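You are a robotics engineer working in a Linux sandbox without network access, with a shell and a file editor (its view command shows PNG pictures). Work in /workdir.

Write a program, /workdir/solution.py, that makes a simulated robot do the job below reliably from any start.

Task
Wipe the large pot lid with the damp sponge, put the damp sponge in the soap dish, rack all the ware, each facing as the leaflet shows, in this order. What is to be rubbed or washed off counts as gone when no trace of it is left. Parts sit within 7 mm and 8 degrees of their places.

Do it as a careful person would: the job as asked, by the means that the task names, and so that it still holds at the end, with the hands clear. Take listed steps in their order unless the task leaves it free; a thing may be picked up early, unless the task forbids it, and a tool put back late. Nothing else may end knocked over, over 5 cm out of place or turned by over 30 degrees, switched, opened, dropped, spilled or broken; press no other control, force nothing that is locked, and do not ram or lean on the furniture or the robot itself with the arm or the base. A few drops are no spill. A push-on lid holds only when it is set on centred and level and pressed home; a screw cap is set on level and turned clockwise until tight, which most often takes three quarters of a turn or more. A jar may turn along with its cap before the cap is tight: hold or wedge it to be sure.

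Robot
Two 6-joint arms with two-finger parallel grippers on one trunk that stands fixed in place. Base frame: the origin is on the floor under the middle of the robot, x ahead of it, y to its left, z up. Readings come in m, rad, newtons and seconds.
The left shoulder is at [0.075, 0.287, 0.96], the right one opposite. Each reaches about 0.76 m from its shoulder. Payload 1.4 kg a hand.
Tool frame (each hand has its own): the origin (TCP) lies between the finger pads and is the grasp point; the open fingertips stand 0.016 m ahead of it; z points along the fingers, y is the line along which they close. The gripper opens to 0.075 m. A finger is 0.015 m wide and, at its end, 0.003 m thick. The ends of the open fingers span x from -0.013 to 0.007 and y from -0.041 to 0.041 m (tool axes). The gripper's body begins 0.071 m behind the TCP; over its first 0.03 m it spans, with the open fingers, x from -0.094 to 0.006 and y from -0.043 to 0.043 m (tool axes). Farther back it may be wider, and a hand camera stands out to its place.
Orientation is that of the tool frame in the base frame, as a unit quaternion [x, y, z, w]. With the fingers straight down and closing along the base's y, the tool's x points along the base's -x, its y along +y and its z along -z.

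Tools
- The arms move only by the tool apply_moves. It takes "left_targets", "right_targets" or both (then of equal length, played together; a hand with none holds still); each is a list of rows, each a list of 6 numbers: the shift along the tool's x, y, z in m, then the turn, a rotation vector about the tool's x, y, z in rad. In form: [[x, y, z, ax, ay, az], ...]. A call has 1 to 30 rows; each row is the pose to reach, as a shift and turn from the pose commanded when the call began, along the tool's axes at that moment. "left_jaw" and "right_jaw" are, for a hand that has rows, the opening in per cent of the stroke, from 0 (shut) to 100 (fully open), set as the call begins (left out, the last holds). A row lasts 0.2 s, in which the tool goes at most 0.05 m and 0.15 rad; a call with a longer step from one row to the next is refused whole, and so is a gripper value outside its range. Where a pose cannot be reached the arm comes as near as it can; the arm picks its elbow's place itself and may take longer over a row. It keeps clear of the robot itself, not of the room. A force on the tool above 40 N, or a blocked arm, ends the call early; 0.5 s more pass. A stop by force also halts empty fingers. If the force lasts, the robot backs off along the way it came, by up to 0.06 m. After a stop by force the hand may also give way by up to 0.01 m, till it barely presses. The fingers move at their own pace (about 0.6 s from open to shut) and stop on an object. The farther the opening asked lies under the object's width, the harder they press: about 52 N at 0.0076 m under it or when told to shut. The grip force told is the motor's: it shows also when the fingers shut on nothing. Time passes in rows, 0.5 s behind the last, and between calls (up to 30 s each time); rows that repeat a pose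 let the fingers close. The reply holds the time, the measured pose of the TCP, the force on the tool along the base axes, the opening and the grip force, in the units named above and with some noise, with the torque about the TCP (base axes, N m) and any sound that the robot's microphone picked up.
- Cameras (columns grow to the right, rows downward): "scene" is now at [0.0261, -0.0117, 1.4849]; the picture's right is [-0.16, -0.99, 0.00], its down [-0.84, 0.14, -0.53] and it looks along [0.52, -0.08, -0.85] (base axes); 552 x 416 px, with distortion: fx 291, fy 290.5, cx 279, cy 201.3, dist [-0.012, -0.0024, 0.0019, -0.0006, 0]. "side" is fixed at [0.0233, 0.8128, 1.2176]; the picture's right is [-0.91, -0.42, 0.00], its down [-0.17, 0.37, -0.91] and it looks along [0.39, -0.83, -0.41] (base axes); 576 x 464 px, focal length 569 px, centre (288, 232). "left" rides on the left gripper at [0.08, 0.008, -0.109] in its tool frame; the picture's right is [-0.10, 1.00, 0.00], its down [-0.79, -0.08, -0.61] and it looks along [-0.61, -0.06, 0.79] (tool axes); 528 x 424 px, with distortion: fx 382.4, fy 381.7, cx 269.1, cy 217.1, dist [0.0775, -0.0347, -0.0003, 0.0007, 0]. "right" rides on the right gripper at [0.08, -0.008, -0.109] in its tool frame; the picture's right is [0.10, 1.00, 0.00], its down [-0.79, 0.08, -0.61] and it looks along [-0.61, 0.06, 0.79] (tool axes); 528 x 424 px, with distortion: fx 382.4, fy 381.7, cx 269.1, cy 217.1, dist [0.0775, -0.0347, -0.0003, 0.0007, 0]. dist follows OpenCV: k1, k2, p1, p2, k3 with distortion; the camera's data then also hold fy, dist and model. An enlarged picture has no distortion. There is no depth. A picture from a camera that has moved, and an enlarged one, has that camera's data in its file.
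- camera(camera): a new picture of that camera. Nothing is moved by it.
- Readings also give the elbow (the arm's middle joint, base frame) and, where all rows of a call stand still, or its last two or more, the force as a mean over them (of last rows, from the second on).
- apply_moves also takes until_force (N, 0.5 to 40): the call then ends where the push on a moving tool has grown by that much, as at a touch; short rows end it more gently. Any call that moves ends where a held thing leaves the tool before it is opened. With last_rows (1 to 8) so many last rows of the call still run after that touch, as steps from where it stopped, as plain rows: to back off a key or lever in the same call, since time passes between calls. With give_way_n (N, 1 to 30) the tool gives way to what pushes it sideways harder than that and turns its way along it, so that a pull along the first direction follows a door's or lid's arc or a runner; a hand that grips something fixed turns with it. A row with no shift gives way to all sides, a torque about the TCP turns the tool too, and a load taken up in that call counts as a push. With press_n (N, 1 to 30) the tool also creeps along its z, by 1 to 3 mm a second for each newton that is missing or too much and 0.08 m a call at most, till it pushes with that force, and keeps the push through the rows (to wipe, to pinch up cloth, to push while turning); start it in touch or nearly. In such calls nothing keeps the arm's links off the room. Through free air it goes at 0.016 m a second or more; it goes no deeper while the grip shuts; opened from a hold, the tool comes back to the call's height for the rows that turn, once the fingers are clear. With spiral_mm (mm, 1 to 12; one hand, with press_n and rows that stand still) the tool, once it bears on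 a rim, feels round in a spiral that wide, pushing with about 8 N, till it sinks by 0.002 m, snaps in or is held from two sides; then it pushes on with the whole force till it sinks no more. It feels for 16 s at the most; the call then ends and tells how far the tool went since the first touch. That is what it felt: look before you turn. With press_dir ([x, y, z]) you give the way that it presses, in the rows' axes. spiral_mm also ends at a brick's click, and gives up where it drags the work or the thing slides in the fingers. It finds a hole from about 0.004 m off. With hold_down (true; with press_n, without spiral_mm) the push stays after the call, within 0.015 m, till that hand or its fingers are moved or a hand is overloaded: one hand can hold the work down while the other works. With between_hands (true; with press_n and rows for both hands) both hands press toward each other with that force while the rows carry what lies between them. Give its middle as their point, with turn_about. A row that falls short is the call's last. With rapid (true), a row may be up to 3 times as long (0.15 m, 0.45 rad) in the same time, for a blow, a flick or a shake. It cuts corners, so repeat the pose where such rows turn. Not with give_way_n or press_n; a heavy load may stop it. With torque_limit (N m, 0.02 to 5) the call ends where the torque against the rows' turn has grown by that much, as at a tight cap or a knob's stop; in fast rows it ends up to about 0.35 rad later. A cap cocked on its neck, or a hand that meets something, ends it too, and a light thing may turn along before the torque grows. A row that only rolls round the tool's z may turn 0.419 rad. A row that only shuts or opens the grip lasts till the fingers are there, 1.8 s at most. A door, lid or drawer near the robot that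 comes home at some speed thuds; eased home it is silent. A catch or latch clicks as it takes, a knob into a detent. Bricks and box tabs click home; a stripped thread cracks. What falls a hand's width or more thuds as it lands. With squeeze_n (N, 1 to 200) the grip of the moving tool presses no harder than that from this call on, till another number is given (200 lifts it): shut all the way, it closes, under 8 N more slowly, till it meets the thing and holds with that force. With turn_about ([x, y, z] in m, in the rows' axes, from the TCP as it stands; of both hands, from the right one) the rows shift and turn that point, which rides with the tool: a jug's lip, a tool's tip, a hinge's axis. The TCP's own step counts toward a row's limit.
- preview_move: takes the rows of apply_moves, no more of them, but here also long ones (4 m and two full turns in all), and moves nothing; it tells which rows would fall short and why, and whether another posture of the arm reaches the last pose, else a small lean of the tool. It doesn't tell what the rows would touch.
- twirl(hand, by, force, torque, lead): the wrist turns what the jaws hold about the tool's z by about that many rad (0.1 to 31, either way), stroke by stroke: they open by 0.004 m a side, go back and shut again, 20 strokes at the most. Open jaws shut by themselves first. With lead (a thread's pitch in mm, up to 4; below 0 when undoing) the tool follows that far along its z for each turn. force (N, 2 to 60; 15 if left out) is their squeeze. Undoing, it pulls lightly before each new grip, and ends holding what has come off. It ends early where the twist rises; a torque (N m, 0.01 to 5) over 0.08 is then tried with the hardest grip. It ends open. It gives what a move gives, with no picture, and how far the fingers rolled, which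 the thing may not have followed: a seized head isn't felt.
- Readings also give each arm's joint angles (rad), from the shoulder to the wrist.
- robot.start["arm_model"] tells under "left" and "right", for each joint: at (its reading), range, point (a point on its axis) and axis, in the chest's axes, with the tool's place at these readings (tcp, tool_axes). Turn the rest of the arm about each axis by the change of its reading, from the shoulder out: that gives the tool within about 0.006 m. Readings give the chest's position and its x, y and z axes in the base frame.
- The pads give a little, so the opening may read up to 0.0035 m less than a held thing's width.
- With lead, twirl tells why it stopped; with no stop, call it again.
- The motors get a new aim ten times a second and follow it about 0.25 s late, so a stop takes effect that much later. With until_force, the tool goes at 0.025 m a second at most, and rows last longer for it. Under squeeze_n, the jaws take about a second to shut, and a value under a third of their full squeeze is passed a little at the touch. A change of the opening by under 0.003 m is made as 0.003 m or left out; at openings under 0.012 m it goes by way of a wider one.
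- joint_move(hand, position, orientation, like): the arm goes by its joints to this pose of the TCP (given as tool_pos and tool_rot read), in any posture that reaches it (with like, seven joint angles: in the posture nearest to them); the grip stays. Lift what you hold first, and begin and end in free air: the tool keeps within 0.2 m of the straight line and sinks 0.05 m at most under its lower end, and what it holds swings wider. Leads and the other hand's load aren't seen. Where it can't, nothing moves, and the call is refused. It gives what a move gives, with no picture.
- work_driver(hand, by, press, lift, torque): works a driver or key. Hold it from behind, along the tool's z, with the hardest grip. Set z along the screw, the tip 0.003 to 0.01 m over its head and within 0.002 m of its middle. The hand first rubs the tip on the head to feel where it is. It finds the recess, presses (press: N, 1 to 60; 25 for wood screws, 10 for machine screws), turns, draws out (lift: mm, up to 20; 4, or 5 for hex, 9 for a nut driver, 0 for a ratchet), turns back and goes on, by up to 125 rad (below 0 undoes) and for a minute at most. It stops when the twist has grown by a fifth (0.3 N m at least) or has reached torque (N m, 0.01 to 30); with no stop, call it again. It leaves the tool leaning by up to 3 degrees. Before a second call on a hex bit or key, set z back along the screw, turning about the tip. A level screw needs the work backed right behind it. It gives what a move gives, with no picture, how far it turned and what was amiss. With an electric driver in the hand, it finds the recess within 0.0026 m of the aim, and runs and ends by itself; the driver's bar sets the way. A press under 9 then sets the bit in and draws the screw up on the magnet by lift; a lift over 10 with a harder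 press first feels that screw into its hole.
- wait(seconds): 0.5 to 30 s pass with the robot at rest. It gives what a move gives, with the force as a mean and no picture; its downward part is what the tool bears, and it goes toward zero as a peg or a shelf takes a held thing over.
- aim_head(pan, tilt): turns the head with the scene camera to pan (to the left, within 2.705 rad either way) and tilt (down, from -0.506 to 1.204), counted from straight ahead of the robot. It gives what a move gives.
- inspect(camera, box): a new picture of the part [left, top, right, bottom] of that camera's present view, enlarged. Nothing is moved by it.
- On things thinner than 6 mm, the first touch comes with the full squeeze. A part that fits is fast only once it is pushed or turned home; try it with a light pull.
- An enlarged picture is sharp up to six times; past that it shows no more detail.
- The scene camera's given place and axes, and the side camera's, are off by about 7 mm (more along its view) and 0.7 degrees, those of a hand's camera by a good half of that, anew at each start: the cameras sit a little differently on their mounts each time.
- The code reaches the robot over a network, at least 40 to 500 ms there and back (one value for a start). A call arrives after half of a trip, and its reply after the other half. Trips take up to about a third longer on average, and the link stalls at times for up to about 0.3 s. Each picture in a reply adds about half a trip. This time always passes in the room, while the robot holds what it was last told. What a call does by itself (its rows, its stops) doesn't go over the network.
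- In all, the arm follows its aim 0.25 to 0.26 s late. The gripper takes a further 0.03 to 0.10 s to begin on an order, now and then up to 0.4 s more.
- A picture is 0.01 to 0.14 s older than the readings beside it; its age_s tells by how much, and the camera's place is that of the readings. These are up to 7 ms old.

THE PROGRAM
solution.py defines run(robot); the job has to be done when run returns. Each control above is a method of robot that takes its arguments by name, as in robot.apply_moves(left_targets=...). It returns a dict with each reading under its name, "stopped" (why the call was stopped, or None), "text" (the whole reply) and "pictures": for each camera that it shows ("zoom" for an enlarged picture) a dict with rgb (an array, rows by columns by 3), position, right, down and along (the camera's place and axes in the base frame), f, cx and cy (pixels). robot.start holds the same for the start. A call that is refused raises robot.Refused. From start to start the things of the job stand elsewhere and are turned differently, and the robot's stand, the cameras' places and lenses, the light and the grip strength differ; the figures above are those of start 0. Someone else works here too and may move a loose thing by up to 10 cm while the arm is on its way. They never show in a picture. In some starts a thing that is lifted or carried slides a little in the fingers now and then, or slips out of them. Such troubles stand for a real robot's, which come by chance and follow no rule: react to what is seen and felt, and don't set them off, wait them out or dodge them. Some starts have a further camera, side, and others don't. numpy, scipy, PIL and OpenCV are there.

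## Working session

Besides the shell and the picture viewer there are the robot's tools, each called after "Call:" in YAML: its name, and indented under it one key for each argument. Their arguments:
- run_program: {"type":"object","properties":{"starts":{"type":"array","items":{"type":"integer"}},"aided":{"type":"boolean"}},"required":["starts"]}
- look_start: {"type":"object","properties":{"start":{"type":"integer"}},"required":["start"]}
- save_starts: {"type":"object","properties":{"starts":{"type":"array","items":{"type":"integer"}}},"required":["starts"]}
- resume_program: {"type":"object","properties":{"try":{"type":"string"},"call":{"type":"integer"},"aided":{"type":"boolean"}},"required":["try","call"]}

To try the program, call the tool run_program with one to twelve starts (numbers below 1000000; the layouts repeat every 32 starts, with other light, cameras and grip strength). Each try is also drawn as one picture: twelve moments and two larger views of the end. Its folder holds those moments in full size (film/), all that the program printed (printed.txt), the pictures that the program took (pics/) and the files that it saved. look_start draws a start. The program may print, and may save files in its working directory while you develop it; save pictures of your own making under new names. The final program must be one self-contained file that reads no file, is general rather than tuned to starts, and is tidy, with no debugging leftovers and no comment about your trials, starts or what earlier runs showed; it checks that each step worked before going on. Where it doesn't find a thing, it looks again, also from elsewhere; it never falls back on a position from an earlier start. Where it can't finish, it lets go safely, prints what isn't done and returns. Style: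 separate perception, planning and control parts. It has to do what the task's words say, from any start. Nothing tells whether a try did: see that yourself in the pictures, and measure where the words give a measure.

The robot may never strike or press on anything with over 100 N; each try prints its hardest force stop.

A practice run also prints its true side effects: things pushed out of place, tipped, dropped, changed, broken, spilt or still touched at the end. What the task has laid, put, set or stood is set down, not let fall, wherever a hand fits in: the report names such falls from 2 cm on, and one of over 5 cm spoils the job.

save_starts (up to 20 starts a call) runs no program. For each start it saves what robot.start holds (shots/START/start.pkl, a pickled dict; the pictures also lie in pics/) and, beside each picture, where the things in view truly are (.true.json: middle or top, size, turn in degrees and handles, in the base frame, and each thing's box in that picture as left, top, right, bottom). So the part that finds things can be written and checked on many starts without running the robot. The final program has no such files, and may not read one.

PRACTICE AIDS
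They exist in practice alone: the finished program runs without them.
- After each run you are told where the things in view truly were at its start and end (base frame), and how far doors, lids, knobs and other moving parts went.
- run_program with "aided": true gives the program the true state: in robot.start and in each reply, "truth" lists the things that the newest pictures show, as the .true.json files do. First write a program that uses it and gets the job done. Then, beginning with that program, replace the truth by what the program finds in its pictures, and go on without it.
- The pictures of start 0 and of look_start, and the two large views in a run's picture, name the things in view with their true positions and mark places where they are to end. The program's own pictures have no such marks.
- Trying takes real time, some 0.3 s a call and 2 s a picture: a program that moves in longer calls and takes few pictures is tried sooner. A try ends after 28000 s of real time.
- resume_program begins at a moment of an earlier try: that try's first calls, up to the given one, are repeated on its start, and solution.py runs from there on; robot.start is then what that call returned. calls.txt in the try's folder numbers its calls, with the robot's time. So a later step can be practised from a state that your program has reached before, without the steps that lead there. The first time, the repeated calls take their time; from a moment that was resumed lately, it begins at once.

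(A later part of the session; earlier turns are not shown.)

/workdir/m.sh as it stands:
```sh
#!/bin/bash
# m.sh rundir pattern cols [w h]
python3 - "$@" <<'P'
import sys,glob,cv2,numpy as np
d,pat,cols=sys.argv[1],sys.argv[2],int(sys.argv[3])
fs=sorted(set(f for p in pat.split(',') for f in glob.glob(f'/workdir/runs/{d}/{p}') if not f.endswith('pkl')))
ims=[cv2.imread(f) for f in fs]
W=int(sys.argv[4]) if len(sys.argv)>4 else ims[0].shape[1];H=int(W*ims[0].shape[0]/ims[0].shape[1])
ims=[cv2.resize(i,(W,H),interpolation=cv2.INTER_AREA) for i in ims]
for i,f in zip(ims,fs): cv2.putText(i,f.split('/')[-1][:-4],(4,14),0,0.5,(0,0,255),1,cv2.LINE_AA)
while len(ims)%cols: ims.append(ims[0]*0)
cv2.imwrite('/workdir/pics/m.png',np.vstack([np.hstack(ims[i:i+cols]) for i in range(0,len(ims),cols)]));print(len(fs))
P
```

```bash
cd /workdir && cat dev/t1.py dev/off.py dev/drops.py dev/debug.py build.sh; ls -d runs/056*; sed -n 1,60p src/00_geometry.py
```

```text
from off import *
fs=sorted(glob.glob('../runs/052_start145/c*.pkl'),key=lambda f:int(f.split('/c')[-1][:-4]))
site=load(fs[-1][8:-4]);site=site.site if hasattr(site,'site') else site['site']
site.things=[t for t in site.things if t.kind is not CADDY];cup=Thing(CADDY,None,astray=True);site.things.append(cup)
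for hd in range(-11,349,30):
    cup.at=shift(0.614,-0.473,0.)@on_side(CADDY,np.radians(hd));t=time.time()
    h=RIGHTING[CADDY];pl=site.planner('right',(cup,));g=spins_of(CADDY)[:,None]@h.grasps
    m=merits(pl,ways_to_take(cup.at@g),h.jaw);lev=np.abs((cup.at@spins_of(CADDY))[:,2,1])<0.2
    print(hd,'take any %.1f level %.1f'%(m.max(),m[lev].max()),[(round(float(m.merit),1),lean_of(m.hold)) for m in righting_moves(site,cup)],round(time.time()-t,1))
from sol import *
import pickle,time,json,sys,types
import sol as _s
np.set_printoptions(precision=2,suppress=True,linewidth=200)
L=pickle.load(open('/workdir/dev/layouts.pkl','rb'));K={k.name:k for k in KINDS}
ST=pickle.load(open('/workdir/shots/0/start.pkl','rb'));FR=pickle.load(open('/workdir/dev/fronts.pkl','rb'))
Kind.__repr__=lambda s:s.name
class R: start=ST;Refused=KeyError
def world(s):
    w=Job(R);t=w.site;t.drainer=L[s][0];t.front=FR[s];t.things=[Thing(K[n],at) for n,at in L[s][1]];t.seats=seats_in(t.drainer);t.home=t.drainer
    for h,a in w.arms.items(): a.q=a.aim=a.calibration.joints(PARKED[h])[0]
    return w
_m=types.ModuleType('solx');sys.modules['solx']=_m
_m.__dict__.update({k:v for k,v in _s.__dict__.items() if isinstance(v,type)});_m._kind=lambda n:K[n]
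def load(p): return pickle.load(open('/workdir/runs/'+p+'.pkl','rb'))[1]
def pic(run,name):
    p=json.load(open(f'/workdir/runs/{run}/pics/{name}.json'));p['rgb']=cv2.imread(f'/workdir/runs/{run}/pics/{name}.png')[:,:,::-1];return View(p)
def dots(im,v,P,c,k=1,r=1):
    for u in v.project(P)[0]: cv2.circle(im,(int((u[0]+.5)*k*16-8),int((u[1]+.5)*k*16-8)),int(16*r),c,-1,cv2.LINE_AA,4)
def lean_of(g): return round(float(np.degrees(angle_between(g[:3,2],-Z))))
import glob,os
def names(run,cam):
    return sorted((int(os.path.basename(f).split('_')[0]),os.path.basename(f)[:-5]) for f in glob.glob(f'/workdir/runs/{run}/pics/*_{cam}.json'))
def handpic(w,run,name):
    h=name.split('_')[1];v=pic(run,name);c=w.arms[h].calibration
    q=backward(h,v.told@inverse(c.nominal_mount))[0];v.at=c.tool(q)@c.mount();v.q=q;return v
def surveys(run):
    "groups of consecutive scene zooms"
    ns=[n for n in names(run,'zoom')];gs=[]
    for k,n in ns:
        if gs and gs[-1][-1][0]==k-1: gs[-1].append((k,n))
        else: gs.append([(k,n)])
    return [[n for _,n in g] for g in gs if len(g)>8]
def mosaic(w,run,group,area=None):
    vs=[pic(run,n) for n in group]
    for v in vs: v.at=w.scene.at@inverse(w.scene.told)@v.told
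    if area is None: area=w.site.drainer[:3,3]+corners((-0.4,0.26),(-0.7,0.7),(0.0,0.09))
    return overhead_view(vs,area)
def unpacked(d):
    v = View.__new__(View); v.rgb = cv2.imdecode(d['jpg'], 1); v.hidden = cv2.imdecode(d['hidden'], 0); v.focal, v.centre, v.at = d['focal'], d['centre'], d['at']
    v.height, v.width = v.hidden.shape; v.told = v.at; v.smooth = cv2.GaussianBlur(v.rgb.astype(np.float32), (0, 0), 0.7); return v
def drawn(view, models, colours=None):
    im = view.rgb[:, :, ::-1].copy()
    for k, (edges, at) in enumerate(models):
        at = inverse(at) @ view.at; _, p, n = edges(view, at)
        for u in view.project(p[::2], at)[0]: cv2.circle(im, (int(u[0] * 16), int(u[1] * 16)), 10, colours[k] if colours else (0, 0, 255), -1, cv2.LINE_AA, 4)
    return im
def sheet(ims,cols,name='m'):
    h,w=ims[0].shape[:2];ims=[cv2.resize(i,(w,h)) for i in ims]
    while len(ims)%cols: ims.append(ims[0]*0)
    cv2.imwrite('/workdir/pics/%s.png'%name,np.vstack([np.hstack(ims[i:i+cols]) for i in range(0,len(ims),cols)]))
class Refused(Exception): pass
def run(robot):
    w = begin(robot); w.wiped = True
    rng = np.random.default_rng(int(abs(robot.start['left_tool_pos'][0]) * 1e5)); done = []
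    travel = Arm.travel
    def dropping(arm, way, jaw=None):
        t = arm.held
        if t and not t.astray and done.count(t.kind) < 1 and (t.kind in CUPS or rng.random() < 0.5) and len(done) < 4:
            qs = subdivided(arm.hand, np.vstack([arm.aim, way[1:]]), 0.033, 0.11); k = max(1, int(len(qs) * rng.uniform(0.1, 0.8))); done.append(t.kind)
            arm.play(qs[:k]); arm.play(qs[k:k + 2], min(arm.opening + 0.03, STROKE), squeeze_n=200)
            log('DROP', t.kind.name, k, len(qs), (arm.at @ arm.in_hand)[:3, 3] * 1000); arm.held = None
            raise Trouble('dropped')
        travel(arm, way, jaw)
    Arm.travel = dropping
    guarded(w, w.do)


import pickle, os, sys, time, traceback, types
np.set_printoptions(precision=1, suppress=True, linewidth=200)
LOG = open('log.txt', 'a'); W = [None]; T0 = time.time(); NPIC = [0]; VERBOSE = [False]
def log(*a):
    print(' '.join(str(x) for x in a)[:400], file=LOG, flush=True)
class Spy:
    def __init__(s, robot, n=0):
        s.r, s.n, s.start, s.Refused, s.t = robot, n, robot.start, robot.Refused, 0
    def __getattr__(s, k):
        if k.startswith('__'): raise AttributeError(k)
        f = getattr(s.r, k)
        def g(**kw):
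            s.n += 1
            try: r = f(**kw)
            except s.Refused as e: log('  call', s.n, k, 'REFUSED', e); raise
            s.last = r; s.t = r.get('t', s.t)
            extra = [l[-130:] for l in r['text'].split('\n') if not l.startswith(('t:', 'left_', 'right_', 'chest', 'head', 'left joints allow', 'right joints allow', 'stops so far', 'stopped in row'))]
            if k not in ('camera', 'inspect') and (r.get('stopped') or extra): log('  call', s.n, k, 't', s.t, (r.get('stopped') or '')[:75], extra)
            return r
        return g
def save(w, name):
    r = w.robot; w.robot = None; o = w.orderly; w.orderly = o and packed(o)
    for a in w.arms.values(): a.robot = None
    pickle.dump((r.n, w), open(name + '.pkl', 'wb')); log('SAVED', name, 'call', r.n, 't', r.t, 'wall %.0f' % (time.time() - T0))
    w.robot = r; w.orderly = o
    for a in w.arms.values(): a.robot = r
def resume(robot, path):
    n, w = pickle.load(open('/workdir/runs/' + path + '.pkl', 'rb'))
    w.robot = Spy(robot, n); W[0] = w; w.orderly = getattr(w, 'orderly', None) and unpacked(w.orderly)
    for a in w.arms.values(): a.robot = w.robot
    return w
_m = types.ModuleType('solx'); sys.modules['solx'] = _m
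for _k, _v in list(globals().items()):
    if isinstance(_v, type) and _v.__module__ == __name__: _v.__module__ = 'solx'; setattr(_m, _k, _v)
def _kind(name): return next(k for k in KINDS if k.name == name)
_kind.__module__ = 'solx'; _m._kind = _kind
Kind.__reduce__ = lambda s: (_kind, (s.name,))
Kind.__repr__ = lambda s: s.name
def picture(im, name):
    NPIC[0] += 1; cv2.imwrite('d%03d_%s.jpg' % (NPIC[0], name.replace(' ', '')), im, [1, 92]); return 'd%03d' % NPIC[0]
def drawn(view, models, colours=None):
    im = view.rgb[:, :, ::-1].copy()
    for k, (edges, at) in enumerate(models):
        at = inverse(at) @ view.at; _, p, n = edges(view, at)
        for u in view.project(p[::2], at)[0]: cv2.circle(im, (int(u[0] * 16), int(u[1] * 16)), 10, colours[k] if colours else (0, 0, 255), -1, cv2.LINE_AA, 4)
    return im
def draw(view, things, name): return picture(drawn(view, [(thing_edges(t.kind), t.at) for t in things]), name)
def packed(v): return dict(jpg=cv2.imencode('.jpg', v.rgb, [1, 95])[1], hidden=cv2.imencode('.png', v.hidden)[1], focal=v.focal, centre=v.centre, at=v.at)
def unpacked(d):
    v = View.__new__(View); v.rgb = cv2.imdecode(d['jpg'], 1); v.hidden = cv2.imdecode(d['hidden'], 0); v.focal, v.centre, v.at = d['focal'], d['centre'], d['at']
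    v.height, v.width = v.hidden.shape; v.told = v.at; v.smooth = cv2.GaussianBlur(v.rgb.astype(np.float32), (0, 0), 0.7); return v
def snap(w, p, name, size=0.13, cams=('side', 'scene')):
    ims = []
    for c in cams:
        if c == 'side' and not getattr(w, 'side', 0): continue
        if c in HANDS: ims.append(w.robot.camera(camera=c)['pictures'][c]['rgb']); continue
        v = w.scene if c == 'scene' else w.side
        u, z = v.project(np.array(p)); h = size * v.focal[0] / z
        b = [max(0, u[0] - h), max(0, u[1] - .8 * h), min(v.width, u[0] + h), min(v.height, u[1] + .8 * h)]
        ims.append(w.robot.inspect(camera=c, box=[int(x) for x in b])['pictures']['zoom']['rgb'])
    picture(np.hstack([cv2.resize(i[:, :, ::-1], (500, 400), interpolation=cv2.INTER_AREA) for i in ims]), name)
def lean_of(g): return round(float(np.degrees(angle_between(g[:3, 2], -Z))))
def TRACE(what, *a):
    w = W[0]; now = 't %.0f c%d w%.0f p%.0f' % (w.robot.t, w.robot.n, time.time() - T0, time.process_time())
    if what == 'fit':
        vs, edges, guess, at, score = a; kind = next(c.cell_contents for c in edges.__closure__ if isinstance(c.cell_contents, Kind)); why = sys._getframe(2).f_code.co_name[-4:]
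        ims = [drawn(v, [(edges, guess), (edges, at)], [(255, 128, 0), (0, 0, 255)]) for v in vs]
        if why == 'ated': u = np.clip(vs[0].project(guess[:3, 3])[0].astype(int) - 150, 0, None); ims = [ims[0][u[1]:u[1] + 300, u[0]:u[0] + 300]]
        name = picture(np.hstack([i[:416] for i in ims]), why + kind.name)
        if why != 'ated': pickle.dump(dict(views=[packed(v) for v in vs], kind=kind.name, guess=guess, at=at, score=score), open('%s_%s%s.pkl' % (name, why, kind.name.replace(' ', '')), 'wb'))
        log('   fit', why, kind.name, '%.2f' % score, gap(at, guess) * 1000, name)
    elif what == 'survey':
        v, seated = a; things = w.site.things
        log('survey', 'seated' if seated else 'NOT SEATED', len(things), 'MISSING' * (len(things) < 14), draw(v, things, 'survey'), 'drainer', (w.site.drainer[:2, 3] - w.site.middle[:2]) * 1000, '%.1f' % np.degrees(heading(w.site.drainer)), now)
        pickle.dump(dict(view=packed(v), drainer=w.site.drainer, things=[(t.kind.name, t.at, bool(t.seat)) for t in things]), open('d%03d_survey.pkl' % NPIC[0], 'wb'))
        old = getattr(w, 'was', [])
        for t in things:
            if not t.seat and not any(k is t.kind and norm(p - t.at[:3, 3]) < 0.006 for k, p in old): log('   at', t.kind.name, t.at[:3, 3] * 1000, round(np.degrees(heading(t.at))))
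        w.was = [(t.kind, t.at[:3, 3].copy()) for t in things]
    elif what == 'clean': log('  clean?', len(a[1]), np.percentile(a[1], (20, 50, 80)) * 100 if len(a[1]) else '', 'gloss %.3f' % a[2], picture(a[0].rgb[:, :, ::-1], 'clean'), now)
    elif what == 'move': m = a[0]; log('MOVE', m.hand, m.thing.kind.name, m.thing.at[:3, 3] * 1000, 'to', m.seat.at[:3, 3] * 1000, 'merit %.2f' % m.merit, 'lean', lean_of(m.grasp), now)
    elif what == 'wipe': p = a[0]; log('WIPE', p.wiper, '%.2f' % p.merit, p.at[:3, 3] * 1000, round(np.degrees(heading(p.at))), 'lean', lean_of(p.hold), now); save(w, 'c%d' % w.robot.n)
    elif what == 'trouble': log('TROUBLE', a[0], now, '>'.join(f.name for f in traceback.extract_tb(a[0].__traceback__)[1:])); picture(np.hstack([cv2.resize(w.robot.camera(camera=c)['pictures'][c]['rgb'][:, :, ::-1], (530, 420)) for c in ('left', 'scene', 'right')]), 'trouble')
    elif what == 'seen': pass
    elif what == 'dragged': log('    dragged', a[0].force, gap(a[0].at, a[1]) * 1000, a[0].at[:3, 3] * 1000)
    elif what == 'drawn': log('  drawn', a[0].force, gap(a[0].at, a[0].calibration.tool(a[0].aim)) * 1000); snap(w, a[0].at[:3, 3], what, 0.07, ('side', 'scene', a[0].hand))
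    elif what == 'stray':
        v, kind, changed, score, at, found = a
        if at is None: log('  STRAY none', kind.name, now); return
        log('  STRAY', kind.name, '%.2f' % score, 'plain %.2f' % edge_scores([v], thing_edges(kind), found.at)[0] if found else '', at[:3, 3] * 1000, at[:3, 2] * 100, now)
    elif what == 'pull': log('PULL', a[0], now)
    elif what == 'checkpoint': save(w, 'c%d' % w.robot.n)
    elif what == 'sighted':
        arm, v, fit = a; log('   sighted', *(('%.2f' % fit.share, fit.count, gap(w.site.drainer @ fit.at, v.at) * 1000) if fit else ()))
    else:
        arm, t = a[:2]; log('  ' + what, t.kind.name, 'open %.1f' % (arm.opening * 1000), 'F', arm.force, 'miss', gap(arm.at, arm.calibration.tool(arm.aim)) * 1000, ['%.1f' % (1000 * x) for x in a[2:]], now)
        if what == 'in' and a[2] > 0.008 or VERBOSE[0] and t.kind in LIDS and what in ('in', 'out'): snap(w, arm.at[:3, 3], what, 0.14, ('side', 'scene', arm.hand))
def begin(robot):
    w = W[0] = Job(Spy(robot)); w.side = 0
    if 'side' in robot.start['pictures']: w.side = View(robot.start['pictures']['side']); w.side.at = shift(0, 0, -TABLE_HEIGHT) @ w.side.told
    return w
def guarded(w, f):
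    try: f()
    except Exception: log('CRASH'); [log(l) for l in traceback.format_exc().split('\n')]; print(traceback.format_exc()[-600:])
    if w.site.drainer is not None: snap(w, w.site.drainer[:3, 3] + [0, 0, 0.05], 'end', 0.27)
    undone = w.left_undone(); log('END', undone, 't', w.robot.t, 'wall %.0f' % (time.time() - T0)); print('undone:', undone)
#!/bin/bash
# build.sh [experiment.py] : joins src/*.py into solution.py; with an experiment the TRACE lines stay in
cd /workdir; cat src/*.py | grep -v '^ *TRACE(' > dev/sol.py; cp dev/sol.py solution.py
if [ -n "$1" ]; then cat src/*.py dev/debug.py "$1" > solution.py; fi
python3 -m py_compile solution.py
runs/056_start169
runs/056_start170
runs/056_start171
runs/056_start173
runs/056_start174
runs/056_start175
runs/056_start177
runs/056_start179
runs/056_start180
runs/056_start182
runs/056_start183
runs/056_start190
"""Wipe the large pot lid, put the sponge in the soap dish and load the dish drainer.

Parts: geometry, models of the things, perception, kinematics and calibration,
planning, control, and the job itself.  The world frame is the robot's base frame
as the scene camera sees it, lowered so that the table top is z = 0.
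"""
from copy import copy
from dataclasses import dataclass, replace
from functools import cache, cached_property, reduce

import cv2
import numpy as np
from scipy.spatial.transform import Rotation

# ======================================================================================
# Geometry
# ======================================================================================

X, Y, Z = np.eye(3)
HANDS = ("left", "right")


class Trouble(Exception):
    """A step did not work out as planned."""


def pose(rotation=None, position=(0.0, 0.0, 0.0)):
    """Homogeneous transforms; both arguments may be stacks."""
    rotation = np.eye(3) if rotation is None else np.asarray(rotation, float)
    position = np.asarray(position, float)
    out = np.zeros(np.broadcast_shapes(rotation.shape[:-2], position.shape[:-1]) + (4, 4))
    out[..., :3, :3], out[..., :3, 3], out[..., 3, 3] = rotation, position, 1.0
    return out


def shift(x, y, z):
    return pose(None, np.stack(np.broadcast_arrays(x, y, z), -1))


def matrix(rotvec):
    rotvec = np.asarray(rotvec, float)
    return Rotation.from_rotvec(rotvec.reshape(-1, 3)).as_matrix().reshape(rotvec.shape + (3,))


def rotvec(rotation):
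    return Rotation.from_matrix(rotation.reshape(-1, 3, 3)).as_rotvec().reshape(rotation.shape[:-1])


def spin(axis, angle):
    return pose(matrix(np.multiply.outer(angle, axis)))


def inverse(T):
    back = np.swapaxes(T[..., :3, :3], -1, -2)
    return pose(back, -(back @ T[..., :3, 3:])[..., 0])


def carried(T, points):
    """The points (n, 3) moved by each of the transforms."""
    return np.asarray(points) @ np.swapaxes(T[..., :3, :3], -1, -2) + T[..., None, :3, 3]
```

```bash
cd /workdir && ls runs/056_start175 | head; ls runs/056_start175/pics | wc -l; sed -n 975,1060p runs/056_start175/calls.txt | cut -c1-220; cat runs/056_start175/printed.txt | head -20
```

```text
calls.txt
film
film.png
pics
printed.txt
solution.py
810
975 1316.2 s inspect
976 1316.4 s inspect
977 1316.7 s inspect
978 1316.9 s inspect
979 1317.1 s inspect
980 1317.3 s inspect
981 1322.7 s apply_moves
982 1322.8 s camera
983 1324.4 s apply_moves
984 1325.3 s apply_moves
985 1326.1 s apply_moves
986 1326.3 s camera
987 1327.5 s apply_moves
988 1329.2 s apply_moves
989 1331.4 s apply_moves
990 1332.8 s apply_moves
991 1334.8 s apply_moves
992 1335.7 s apply_moves
993 1340.7 s apply_moves
994 1340.9 s camera
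995 1341.1 s inspect
996 1342.8 s apply_moves
997 1343.7 s apply_moves
998 1344.5 s apply_moves
999 1345.6 s apply_moves
1000 1346.5 s apply_moves
1001 1347.9 s apply_moves
1002 1348.8 s apply_moves
1003 1350.8 s apply_moves
1004 1352.9 s apply_moves
1005 1353.0 s camera
1006 1353.2 s inspect
1007 1354.9 s apply_moves
1008 1355.7 s apply_moves
1009 1357.2 s apply_moves
1010 1358.4 s apply_moves
1011 1360.6 s apply_moves
1012 1362.4 s apply_moves
1013 1363.2 s apply_moves
1014 1365.8 s apply_moves
1015 1366.6 s joint_move
1016 1369.7 s apply_moves
1017 1369.8 s camera
1018 1370.1 s inspect
1019 1372.2 s apply_moves
1020 1373.0 s apply_moves
1021 1373.9 s apply_moves
1022 1375.3 s apply_moves
1023 1376.6 s apply_moves
1024 1378.5 s apply_moves
1025 1380.3 s apply_moves
1026 1381.2 s apply_moves
1027 1383.7 s apply_moves
1028 1384.5 s joint_move
1029 1386.6 s apply_moves
1030 1386.8 s camera
1031 1387.0 s inspect
1032 1388.8 s apply_moves
1033 1389.7 s apply_moves
1034 1391.1 s apply_moves
1035 1392.4 s apply_moves
1036 1394.3 s apply_moves
1037 1396.4 s apply_moves
1038 1397.8 s apply_moves
1039 1398.7 s apply_moves
1040 1399.9 s apply_moves
1041 1401.0 s apply_moves
1042 1402.4 s apply_moves
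1043 1403.3 s joint_move
1044 1406.3 s apply_moves
1045 1409.5 s apply_moves
1046 1410.8 s apply_moves
1047 1412.7 s apply_moves
1048 1413.5 s joint_move
1049 1419.6 s apply_moves
1050 1419.8 s inspect
1051 1420.0 s inspect
1052 1420.2 s inspect
1053 1420.4 s inspect
1054 1420.6 s inspect
1055 1420.8 s inspect
1056 1421.1 s inspect
1057 1421.3 s inspect
1058 1421.5 s inspect
1059 1421.7 s inspect
1060 1422.0 s inspect
Trouble: the right arm did not get to its goal, stopped in row 17 (right hand): the held thing left the tool.
Trouble: the right arm did not get to its goal, stopped in row 16 (right hand): the held thing left the tool.
Trouble: the cutlery cup does not go into its place.
Not done: racking a cutlery cup.
```

```bash
cd /workdir && export OMP_NUM_THREADS=1 && python3 dev/lids.py 056 && sed -n 1,252p src/10_models.py
```

```text
# ======================================================================================
# Models: the drainer, the ware and the hand (m)
# ======================================================================================

# The drainer's frame: origin on the table under its middle, x toward the large lid's slot,
# y toward the wire slots.
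TRAY_X, TRAY_Y, TRAY_FLOOR, TRAY_WALL = 0.139, 0.222, 0.0153, 0.0472
SLOT_Y, WIRE_Z, WIRE_RADIUS = 0.121, 0.0629, 0.0021
SLOTS = ((0.1251, 0.1015, 0.093), (0.0641, 0.0384, 0.078), (-0.0011, -0.0247, 0.078),
         (-0.0513, -0.0749, 0.078), (-0.1015, -0.1251, 0.078))  # rear wire, front wire, half length
PEG_YS = (-0.0209, -0.0981, -0.1753)
TALL_PEG, SHORT_PEG = (0.0, 0.022, 0.0071, 0.0653), (-0.0925, 0.0255, 0.012, 0.0374)  # x, foot, tip, top
RING_AT, RING_RADIUS, RING_TOP = (0.0922, -0.0981), 0.0336, 0.0444


def drainer_white_parts():
    """The drainer's white pieces, each as the corners of a convex body."""
    parts = []
    for k, (rear, front, half) in enumerate(SLOTS):
        for side in (-1, 1):
            bend = [(0.0, WIRE_Z), (half - 0.007, WIRE_Z), (half - 0.002, WIRE_Z - 0.002),
                    (half, WIRE_Z - 0.007), (half, TRAY_FLOOR)]
            for x in (rear, front):
                way = [(x, SLOT_Y + side * y, z) for y, z in bend]
                parts += [rod(a, b, WIRE_RADIUS) for a, b in zip(way, way[1:])]
            if k + 1 < len(SLOTS):
                for y in (SLOT_Y + side * 0.016, SLOT_Y + side * 0.048):
                    parts.append(rod((front, y, WIRE_Z), (SLOTS[k + 1][0], y, WIRE_Z), WIRE_RADIUS))
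    for x, foot, tip, top in (TALL_PEG, SHORT_PEG):
        fin = np.vstack([corners((-foot, foot), (-0.0014, 0.0014), (TRAY_FLOOR, TRAY_FLOOR + 0.0045)),
                         corners((-tip, tip), (-0.0014, 0.0014), (top,))])
        parts += [carried(shift(x, y, 0.0) @ spin(Z, a), fin) for y in PEG_YS for a in (-np.pi / 4, np.pi / 4)]
    parts.append(np.vstack([circle(RING_RADIUS, z, 32, RING_AT) for z in (TRAY_FLOOR, RING_TOP)]))
    parts += [corners((0.0, x), (y, y - np.sign(y) * 0.003), (TRAY_FLOOR, TRAY_WALL))
              for x in (-TRAY_X, TRAY_X) for y in (-TRAY_Y, TRAY_Y)]
    return parts


SKIM = 0.008  # floors count as this much lower, because fingertips are meant to come close to them
DRAINER_WHITE = drainer_white_parts()
DRAINER_DARK = [corners((x, x + 2 * TRAY_X / 3), (y, y + TRAY_Y / 2), (TRAY_FLOOR,))
                for x in np.arange(3) * 2 * TRAY_X / 3 - TRAY_X for y in np.arange(4) * TRAY_Y / 2 - TRAY_Y]
DRAINER_SOLIDS = (
    [block((-TRAY_X, TRAY_X), (-TRAY_Y, TRAY_Y), (0.0, TRAY_FLOOR - SKIM)),
     block((-0.127, 0.127), (SLOT_Y - 0.08, SLOT_Y + 0.08), (0.0, WIRE_Z + WIRE_RADIUS)),
     block((0.099, 0.127), (SLOT_Y - 0.095, SLOT_Y + 0.095), (0.0, WIRE_Z + WIRE_RADIUS)),
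     drum(RING_RADIUS, 0.0, RING_TOP, RING_AT)]
    + [block((s * TRAY_X, s * (TRAY_X - 0.003)), (-TRAY_Y, TRAY_Y), (0.0, 0.025)) for s in (-1, 1)]
    + [block((-TRAY_X, TRAY_X), (s * TRAY_Y, s * (TRAY_Y - 0.003)), (0.0, TRAY_WALL)) for s in (-1, 1)]
    + [drum((foot + 2 * tip) / 3, 0.0, top, (x, y)) for x, foot, tip, top in (TALL_PEG, SHORT_PEG) for y in PEG_YS])

KNOB_RADIUS, KNOB_LOW, KNOB_MIDDLE, KNOB_TOP = 0.015, 0.025, 0.031, 0.037
PLATE_RADIUS, PLATE_HEIGHT, FLANGE_Z = 0.0697, 0.015, 0.0137
DOME_RADIUS, DOME_TOP = 0.205, 0.0157
SPONGE_SIZE, DISH_SIZE, DISH_FLOOR = (0.085, 0.0555, 0.028), (0.119, 0.085, 0.016), 0.0035


@dataclass(eq=False)
class Kind:
    """A sort of thing; its frame is on the table under its middle, as it lies at the start.

    solids: its bulk.  parts: convex bodies that give its outline.  lines: closed edges
    that show within the outline from above.  tint: the name of its colour, at the height `height`.
    """
    name: str
    count: int
    radius: float
    height: float
    tint: str
    solids: list
    parts: list
    lines: list
    round: bool = True


def turned(*profile):
    return np.vstack([circle(radius, z, 48) for radius, z in profile])


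def oblong(x, y, z, corner):
    ring = circle(corner, z, 16)
    return ring + np.sign(circle(1.0, 0.0, 16) @ matrix(0.01 * Z).T) * [x / 2 - corner, y / 2 - corner, 0.0]


def lid_kind(name, radius):
    solids = [drum(radius, 0.0, 0.003), drum(radius - 0.015, 0.0, 0.01), drum(radius * 0.55, 0.0, 0.015),
              drum(KNOB_RADIUS, 0.0, KNOB_TOP)]
    parts = [turned((radius, 0.0012)), turned((radius - 0.008, 0.0012), (0.55 * radius, 0.011), (0.015, 0.0155)),
             turned((KNOB_RADIUS, KNOB_LOW), (KNOB_RADIUS, KNOB_TOP))]
    return Kind(name, 1, radius, KNOB_TOP, "black", solids, parts, [turned((radius - 0.008, 0.0012))])


def cup_kind(name, count, foot, top, height, tint):
    solids = [drum(foot, 0.0, height / 2), drum((foot + 2 * top) / 3, 0.0, height)]
    return Kind(name, count, max(foot, top), height, tint, solids, [turned((foot, 0.0), (top, height))],
                [turned((top, height)), turned((foot, 0.0))])


def box_kind(name, size, corner, tint, hollow=False):
    x, y, z = size
    solids = [block((-x / 2, x / 2), (-y / 2, y / 2), (0.0, DISH_FLOOR if hollow else z))]
    for s in (-1, 1) if hollow else ():
        solids += [block((s * x / 2, s * (x / 2 - 0.002)), (-y / 2, y / 2), (0.0, z)),
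                   block((-x / 2, x / 2), (s * y / 2, s * (y / 2 - 0.002)), (0.0, z))]
    rims = [oblong(x, y, z, corner)] + [oblong(x - 0.006, y - 0.006, z, corner)] * hollow
    return Kind(name, 1, np.hypot(x, y) / 2, z, tint, solids, [np.vstack([oblong(x, y, 0.0, corner), rims[0]])], rims, False)


LARGE_LID, SMALL_LID = lid_kind("large lid", 0.085), lid_kind("small lid", 0.07)
PLATE = Kind("plate", 3, PLATE_RADIUS, PLATE_HEIGHT, "any",
             [drum(0.055, 0.0, PLATE_HEIGHT), drum(PLATE_RADIUS, 0.01, PLATE_HEIGHT)],
             [turned((PLATE_RADIUS, 0.0147), (0.061, 0.0125)), turned((0.0505, 0.0), (0.061, 0.0125))],
             [turned((0.0607, 0.0131)), turned((0.0503, 0.0013))])
TUMBLER = cup_kind("tumbler", 3, 0.0293, 0.0243, 0.084, "steel")
BOWL = cup_kind("bowl", 3, 0.0327, 0.0285, 0.0343, "steel")
CADDY = cup_kind("cutlery cup", 1, 0.0275, 0.0285, 0.09, "teal")
SPONGE = box_kind("sponge", SPONGE_SIZE, 0.009, "green")
DISH = box_kind("soap dish", DISH_SIZE, 0.001, "pink or green", hollow=True)
LIDS, CUPS = (LARGE_LID, SMALL_LID), (TUMBLER, BOWL, CADDY)
WARE = (*LIDS, PLATE, *CUPS)
KINDS = (SPONGE, DISH) + WARE


def on_side(cup, headings):
    """Poses of a cup that lies on the table with its middle over the origin and its top toward these headings."""
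    top, foot = (line[0, 0] for line in cup.lines)
    return spin(Z, headings) @ shift(-cup.height / 2, 0.0, 0.0) @ spin(Y, np.pi / 2 + (foot - top) / cup.height) @ shift(-foot, 0.0, 0.0)


def toppled(at):
    return at[2, 2] < 0.6


@dataclass(eq=False)
class Thing:
    """A thing and its pose in the world; `seat` is the place in the drainer that it has been put in, perhaps askew.

    It is astray if it has fallen over, or onto something.
    """
    kind: Kind
    at: np.ndarray
    seat: "Seat" = None
    askew: bool = False
    astray: bool = False

    @property
    def solids(self):
        return [solid.moved(self.at) for solid in self.kind.solids]

    @property
    def parts(self):
        return [carried(self.at, part) for part in self.kind.parts]


def missing_from(things):
    """The kind of each thing of the job that is not among these."""
    return [kind for kind in KINDS for _ in range(kind.count - sum(thing.kind is kind for thing in things))]


@dataclass(eq=False)
class Seat:
    """A pose that a thing is to take; `ridge` is the height of what surrounds it or goes into it there.

    host: the loose thing that bears it there.  rest: in the drainer, the pose that it settles in when let go.
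    """
    kind: Kind
    at: np.ndarray
    ridge: float = 0.0
    any_way_round: bool = True
    host: Thing = None
    rest: np.ndarray = None

    @property
    def racked(self):
        return self.rest is not None


def seats_in(drainer):
    """Where the leaflet wants the ware, in its order.  Lids and plates sink against the front wires of their slots."""
    places = []
    for kind, (rear, _, _) in zip((LARGE_LID, SMALL_LID, PLATE, PLATE, PLATE), SLOTS):
        foot = shift(rear - 0.0045, SLOT_Y, 0.019)
        upright = shift(0.0, 0.0, kind.radius) @ (spin(Y, np.pi / 2) @ shift(0.0, 0.0, -FLANGE_Z) if kind is PLATE else spin(-Y, np.pi / 2))
        places.append((kind, foot @ upright, WIRE_Z, foot @ shift(0.002, 0.0, -0.0015) @ spin(-Y, np.radians(6)) @ upright))
    for kind, (x, _, _, top) in ((TUMBLER, TALL_PEG), (BOWL, SHORT_PEG)):
        places += [(kind, shift(x, y, TRAY_FLOOR), top, shift(x, y, TRAY_FLOOR)) for y in PEG_YS]
    places.append((CADDY, shift(*RING_AT, TRAY_FLOOR), RING_TOP, shift(*RING_AT, TRAY_FLOOR)))
    return [Seat(kind, drainer @ at, ridge, rest=drainer @ rest) for kind, at, ridge, rest in places]


def seat_in_dish(dish):
    return Seat(SPONGE, dish.at @ shift(0.0, 0.0, DISH_FLOOR), dish.kind.height, host=dish)


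def lies_in(sponge, dish):
    outline_ = carried(inverse(dish.at) @ sponge.at, sponge.kind.lines[0])
    return bool((np.abs(outline_[:, :2]) < np.array(DISH_SIZE[:2]) / 2).all())


def is_centred(sponge, dish):
    relative = inverse(dish.at) @ sponge.at
    return norm(relative[:2, 3]) < 0.0055 and abs(relative[1, 0]) < 0.1 and not sponge.astray


def sponge_on_dome(angles, slope):
    """Poses of the sponge, in the large lid's frame, that lie on the dome with one end toward the knob."""
    return (shift(0.0, 0.0, DOME_TOP - DOME_RADIUS) @ spin(Z, angles) @ spin(Y, slope)
            @ shift(0.064 - DOME_RADIUS * slope, 0.0, DOME_RADIUS) @ spin(Z, np.pi))


def seat_on_dome(lid, facing):
    """The sponge at rest on the large lid and the table, on the side of the heading `facing`."""
    return Seat(SPONGE, pose(None, lid.at[:3, 3]) @ sponge_on_dome(facing, np.radians(10)), KNOB_TOP, host=lid)


STROKE, FINGER_TIP = 0.075, 0.016
PADS, PINCH = shift(0.0, 0.0, 0.006), shift(0.0, 0.0, 0.012)  # where the fingers bear on a bulky thing, and on a plate
FINGER_SECTIONS = ((0.016, -0.006, 0.003), (0.008, -0.012, 0.0042), (0.0, -0.018, 0.0055), (-0.016, -0.031, 0.008),
                   (-0.026, -0.05, 0.013), (-0.036, -0.068, 0.018), (-0.048, -0.095, 0.022),
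                   (-0.06, -0.095, 0.024), (-0.072, -0.095, 0.024))  # z, x of the slanted edge, thickness


def fingertip_parts(opening):
    """The last 32 mm of both fingers, as the hand's camera sees them."""
    h = opening / 2
    return [np.array([[0.0054, s * h, 0.016], [-0.0056, s * h, 0.016], [-0.0292, s * h, -0.016], [0.007, s * h, -0.016],
                      [0.0054, s * (h + 0.0029), 0.017], [0.007, s * (h + 0.0079), -0.016]]) for s in (-1, 1)]


def hand_parts(opening):
    """Convex pieces of the fingers and the palm."""
    parts = [corners((-0.096, 0.006), (-0.043, 0.043), (-0.058, -0.09))]
    for s in (-1, 1):
        slabs = [corners((x, 0.007), (s * opening / 2, s * (opening / 2 + t)), (z,)) for z, x, t in FINGER_SECTIONS]
        parts += [np.vstack(slabs[:4]), np.vstack(slabs[3:])]
    return parts


@cache
def hand_points(opening):
    """Points on the surface of the hand with its camera, in the tool frame."""
    points = [corners(np.linspace(x, 0.007, 2 + int((0.007 - x) / 0.02)), (s * opening / 2, s * (opening / 2 + t)), (z,))
              for z, x, t in FINGER_SECTIONS for s in (-1, 1)]
    points += [[x, 0.0, z] for z, x, _ in FINGER_SECTIONS[4:7]]
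    points.append(corners(np.linspace(-0.096, 0.005, 5), np.linspace(-0.043, 0.043, 5), (-0.061, -0.09)))
    points += [circle(0.031, z, 8, (-0.045, 0.0)) for z in (-0.11, -0.135, -0.16, -0.18, -0.2)]
    points.append(corners(np.linspace(0.0, 0.075, 6), (0.0,), (-0.118, -0.128)))
    points.append(corners((0.071, 0.105), (-0.021, 0.0, 0.021), (-0.121,)))
    points.append(corners((0.088,), (-0.021, 0.0, 0.021), (-0.104, -0.138)))
    return np.vstack(points + [corners((-0.096,), (-0.022, 0.022), (-0.112,))])
```

View /workdir/pics/lids.png

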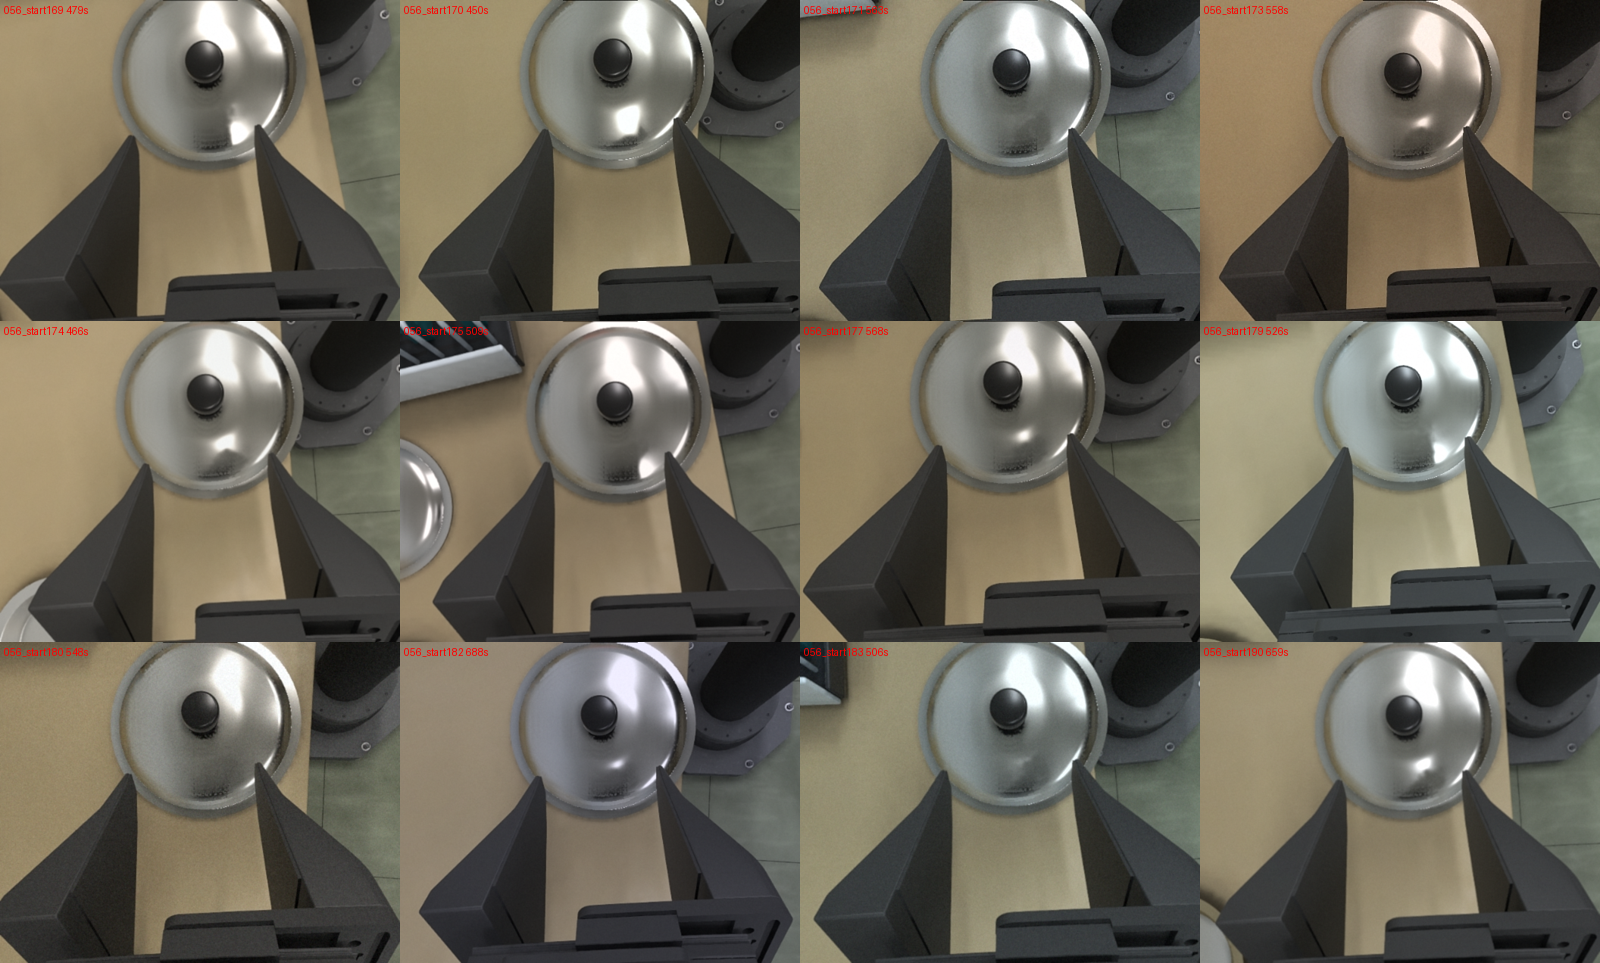

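```bash
cd /workdir && ls runs/056_start175/pics | grep -E '^(98[0-9]|99[0-9]|10[0-3][0-9])_.*png' | tr '\n' ' '; ./m.sh 056_start175 'pics/982_*.png,pics/986_*.png,pics/994_*.png,pics/995_*.png,pics/1005_*.png,pics/1006_*.png' 3 1500
```

```text
1002_right.png 1005_right.png 1012_right.png 1013_zoom.png 1023_zoom.png 1024_zoom.png 1025_zoom.png 1026_zoom.png 1027_zoom.png 1028_zoom.png 1029_zoom.png 1030_zoom.png 1031_zoom.png 1032_zoom.png 1033_zoom.png 1034_zoom.png 1035_zoom.png 1036_zoom.png 1037_zoom.png 1039_right.png 985_zoom.png 986_zoom.png 987_zoom.png 988_zoom.png 989_zoom.png 990_zoom.png 991_zoom.png 992_zoom.png 993_zoom.png 994_zoom.png 995_zoom.png 996_zoom.png 997_zoom.png 998_zoom.png 999_zoom.png 4
```

```bash
cd /workdir && wc -l runs/056_start175/calls.txt; ls runs/056_start175/pics | grep png | sort -n | tail -45 | tr '\n' ' '; cat runs/056_start175/pics/1039_right.json; cat dev/lids.py
```

```text
1064 runs/056_start175/calls.txt
999_zoom.png 1002_right.png 1005_right.png 1012_right.png 1013_zoom.png 1023_zoom.png 1024_zoom.png 1025_zoom.png 1026_zoom.png 1027_zoom.png 1028_zoom.png 1029_zoom.png 1030_zoom.png 1031_zoom.png 1032_zoom.png 1033_zoom.png 1034_zoom.png 1035_zoom.png 1036_zoom.png 1037_zoom.png 1039_right.png 1043_right.png 1051_right.png 1052_zoom.png 1063_right.png 1064_zoom.png 1075_right.png 1076_zoom.png 1088_right.png 1089_zoom.png 1108_zoom.png 1110_zoom.png 1111_zoom.png 1112_zoom.png 1113_zoom.png 1114_zoom.png 1115_zoom.png 1116_zoom.png 1117_zoom.png 1118_zoom.png 1119_zoom.png 1120_zoom.png 1121_zoom.png 1122_zoom.png 1123_zoom.png {"position": [0.2072, -0.5579, 0.8991], "right": [-0.0669, 0.987, -0.1459], "down": [0.0535, 0.1496, 0.9873], "along": [0.9963, 0.0583, -0.0629], "f": 382.4, "cx": 269.1, "cy": 217.1, "fy": 381.7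, "dist": [0.0775, -0.0347, -0.0003, 0.0007, 0], "model": "radial", "age_s": 0.022}import sys, glob, os
from PIL import Image, ImageDraw
tiles = []
for run in sorted(glob.glob(f'/workdir/runs/{sys.argv[1]}_*')):
    calls = [(int(l.split()[0]), float(l.split()[1]), l.split()[3]) for l in open(run + '/calls.txt') if l[0].isdigit()]
    pics = [c for c in calls if c[2] in ('camera', 'inspect')]
    ins = [k for k, c in enumerate(pics) if c[2] == 'inspect']
    gaps = [(pics[b][1] - pics[a][1], b) for a, b in zip(ins, ins[1:]) if pics[b][1] > 200]
    after = max(gaps)[1]
    for k in range(after, len(pics) - 1):
        if [p[2] for p in pics[k - 3:k + 1]] == ['camera'] * 3 + ['inspect'] and pics[k + 1][1] - pics[k][1] > 3 and pics[k][0] == pics[k - 1][0] + 1:
            break
    f = sorted((p for p in glob.glob(f'{run}/pics/*.png') if '/000_' not in p), key=lambda p: int(os.path.basename(p).split('_')[0]))[k - 3:]
    im = Image.open(f[0]).convert('RGB').resize((400, 321))
    ImageDraw.Draw(im).text((4, 4), f'{os.path.basename(run)} {pics[k-3][1]:.0f}s', fill=(255, 0, 0))
    tiles.append(im)
out = Image.new('RGB', (1600, 321 * ((len(tiles) + 3) // 4)))
for k, t in enumerate(tiles):
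    out.paste(t, (400 * (k % 4), 321 * (k // 4)))
out.save('/workdir/pics/lids.png')
```

```bash
cd /workdir && cat src/70_control.py; cat dev/full.py dev/rack18.py
```

```text
# ======================================================================================
# Control: one arm
# ======================================================================================

class Arm:
    """One arm's readings and moves.  Poses are true poses of the tool in the world."""

    FRICTION = np.array([0.0005, 0.004, 0.0, 0.01, 0.007, 0.008])  # how far each joint trails its command

    def __init__(self, robot, hand, base):
        self.robot, self.hand = robot, hand
        self.note(robot.start)
        mount = inverse(forward(hand, self.q)) @ View(robot.start["pictures"][hand]).told
        self.calibration = Calibration(hand, base, mount)
        self.aim, self.command, self.lead, self.trim = self.q, self.q, np.zeros(6), np.zeros(6)
        self.jaw, self.adrift = STROKE, False
        self.held, self.in_hand = None, None  # a thing, and its pose in the tool frame

    def note(self, reply):
        self.q = np.array(reply[f"{self.hand}_joint angles"])[JOINTS]
        self.opening, self.force = reply[f"{self.hand}_opening"], np.array(reply[f"{self.hand}_wrist_force"])
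        self.stopped, self.fell_short = reply.get("stopped"), "out of reach" in reply.get("text", "")

    @property
    def at(self):
        return self.calibration.tool(self.q)

    @property
    def miss(self):
        return norm(gap(forward(self.hand, self.aim), forward(self.hand, self.q))[:3])

    def play(self, qs, jaw=None, **options):
        """Run through joint readings, a row for each, with the joints' friction made up for."""
        self.jaw = self.jaw if jaw is None else float(np.clip(jaw, 0.0, STROKE))
        commands = [self.command]
        for q in qs:
            self.lead = np.clip(self.lead + 3 * (q - self.aim), -self.FRICTION, self.FRICTION)
            self.aim = q
            commands.append(q + self.lead + self.trim)
        for first in range(0, len(qs), 30):
            tools = forward(self.hand, commands[first:first + 31])
            relative = inverse(tools[0]) @ tools[1:]
            rows = np.c_[relative[:, :3, 3], rotvec(relative[:, :3, :3])].tolist()
            self.note(self.robot.apply_moves(**{f"{self.hand}_targets": rows, f"{self.hand}_jaw": 100 * self.jaw / STROKE}, **options))
            self.command, self.adrift = commands[first + len(rows)], self.adrift or self.fell_short
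            if self.stopped:
                way = np.vstack([np.linspace(a, b, 30) for a, b in zip(commands[first:first + 30], commands[first + 1:])])
                self.command = way[norm(forward(self.hand, way)[:, :3, 3] - forward(self.hand, self.q)[:3, 3]).argmin()]
                self.aim, self.adrift = self.command - self.lead - self.trim, True
                return False
        return True

    def anchor(self):
        """After a stop the commanded pose is known only roughly; in free air, set it afresh."""
        if self.adrift:
            T = forward(self.hand, self.q)
            try:
                self.note(self.robot.joint_move(hand=self.hand, position=T[:3, 3].tolist(), like=np.insert(self.q, 2, 0.0).tolist(),
                                                orientation=Rotation.from_matrix(T[:3, :3]).as_quat().tolist()))
            except self.robot.Refused:
                return
            self.aim = self.command = backward(self.hand, T)[0]
            self.lead, self.trim, self.adrift = np.zeros(6), np.zeros(6), False

    def settle(self, tolerance=0.001, tries=4):
        """Correct the command until the tool is at its aim."""
        for _ in range(tries):
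            miss = gap(forward(self.hand, self.aim), forward(self.hand, self.q))
            if norm(miss[:3]) < tolerance and norm(miss[3:]) < 10 * tolerance:
                return
            short = np.clip(self.aim - self.q, -0.05, 0.05)
            self.trim = self.trim + 0.7 * short
            self.lead = np.clip(self.lead + [0.0, 0.5, 0.0, 1.0, 1.0, 1.0] * short, -self.FRICTION, self.FRICTION)
            self.play([self.aim])

    def follow(self, poses, speed=0.06, jaw=None, **options):
        """Move on straight lines through poses, at about this speed (m/s); tells whether it got there."""
        last, qs = self.calibration.tool(self.aim), []
        for T in poses:
            step = gap(T, last)
            count = int(np.ceil(max(norm(step[:3]), 0.2 * norm(step[3:]), 1e-4) / (0.2 * speed)))
            qs += list(self.calibration.joints(between(last, T, count))[0])
            last = T
        return self.play(subdivided(self.hand, [self.aim] + qs, 0.035, 0.11), jaw, **options)

    def feel(self, T, force=8.0):
        """Move to a pose unless something is in the way; gives the distance that is left."""
        left = norm(gap(T, self.at)[:3])
        for _ in range(3):
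            before, arrived = left, self.follow([T], 0.025, until_force=force)
            left = norm(gap(T, self.at)[:3])
            if arrived or left < 0.005 or left > before - 0.004:
                break
        return left

    def drag(self, T):
        """Slide something along the table until the tool is at a pose; the aim runs ahead as far as the soft arm trails it."""
        lead, least, most = np.zeros(6), [-0.06, -0.06, -0.01, -0.3, -0.3, -0.3], [0.06, 0.06, 0.04, 0.3, 0.3, 0.3]
        for goal in [*between(self.at, T, 1 + int(norm(gap(T, self.at)[:3]) / 0.006)), *[T] * 12]:
            there, stuck = norm(gap(T, self.at)[:2]) < 0.003, norm(self.force) > 27.0
            if there or stuck or not self.follow([nudged(goal, lead)], 0.025, until_force=15.0):
                return
            TRACE("dragged", self, goal)
            lead = np.clip(lead + 0.4 * gap(goal, self.at), least, most)

    def travel(self, way, jaw=None):
        """Go along a planned way, slowly at both ends."""
        qs = subdivided(self.hand, np.vstack([self.aim, way[1:]]), 0.033, 0.11)
        ends = np.vstack([self.aim, qs])
        rows = np.vstack([(ends[0] + ends[1]) / 2, qs[:-1], (ends[-2] + ends[-1]) / 2, qs[-1], qs[-1]])
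        if not self.play(rows, jaw) or self.miss > 0.035:
            raise Trouble(f"the {self.hand} arm did not get to its goal, {str(self.stopped or 'it fell short').split(';')[0]}")

    def grip(self, opening, squeeze=None):
        self.play([self.aim], opening, **({} if squeeze is None else {"squeeze_n": squeeze}))

    def look(self):
        """A picture from the hand's camera, with the hand masked out."""
        view = View(self.robot.camera(camera=self.hand)["pictures"][self.hand])
        view.hide(hand_parts(self.opening), self.calibration.mount(), 4 if self.calibration.mount_fit else 12)
        view.at = self.at @ self.calibration.mount()
        return view


def run(robot):
    w = begin(robot); guarded(w, w.do)
def run(robot):
    VERBOSE[0] = True; w = begin(robot); w.wiped = True; guarded(w, w.do)
```

```bash
cd /workdir && ./m.sh 056_start175 'pics/1039_*.png,pics/1043_*.png,pics/1051_*.png,pics/1052_*.png,pics/1063_*.png,pics/1064_*.png' 3 1600
```

```text
6
```

View /workdir/pics/m.png

```text
read_image /workdir/pics/m.png failed: ret.returncode=1, ret.stderr=b'convert: the picture is 4800x2568 pixels; each side may be at most 4096\n'
```

```bash
cd /workdir && ./m.sh 056_start175 'pics/1039_*.png,pics/1043_*.png,pics/1051_*.png,pics/1052_*.png,pics/1063_*.png,pics/1064_*.png' 3 530
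```

```text
6
```

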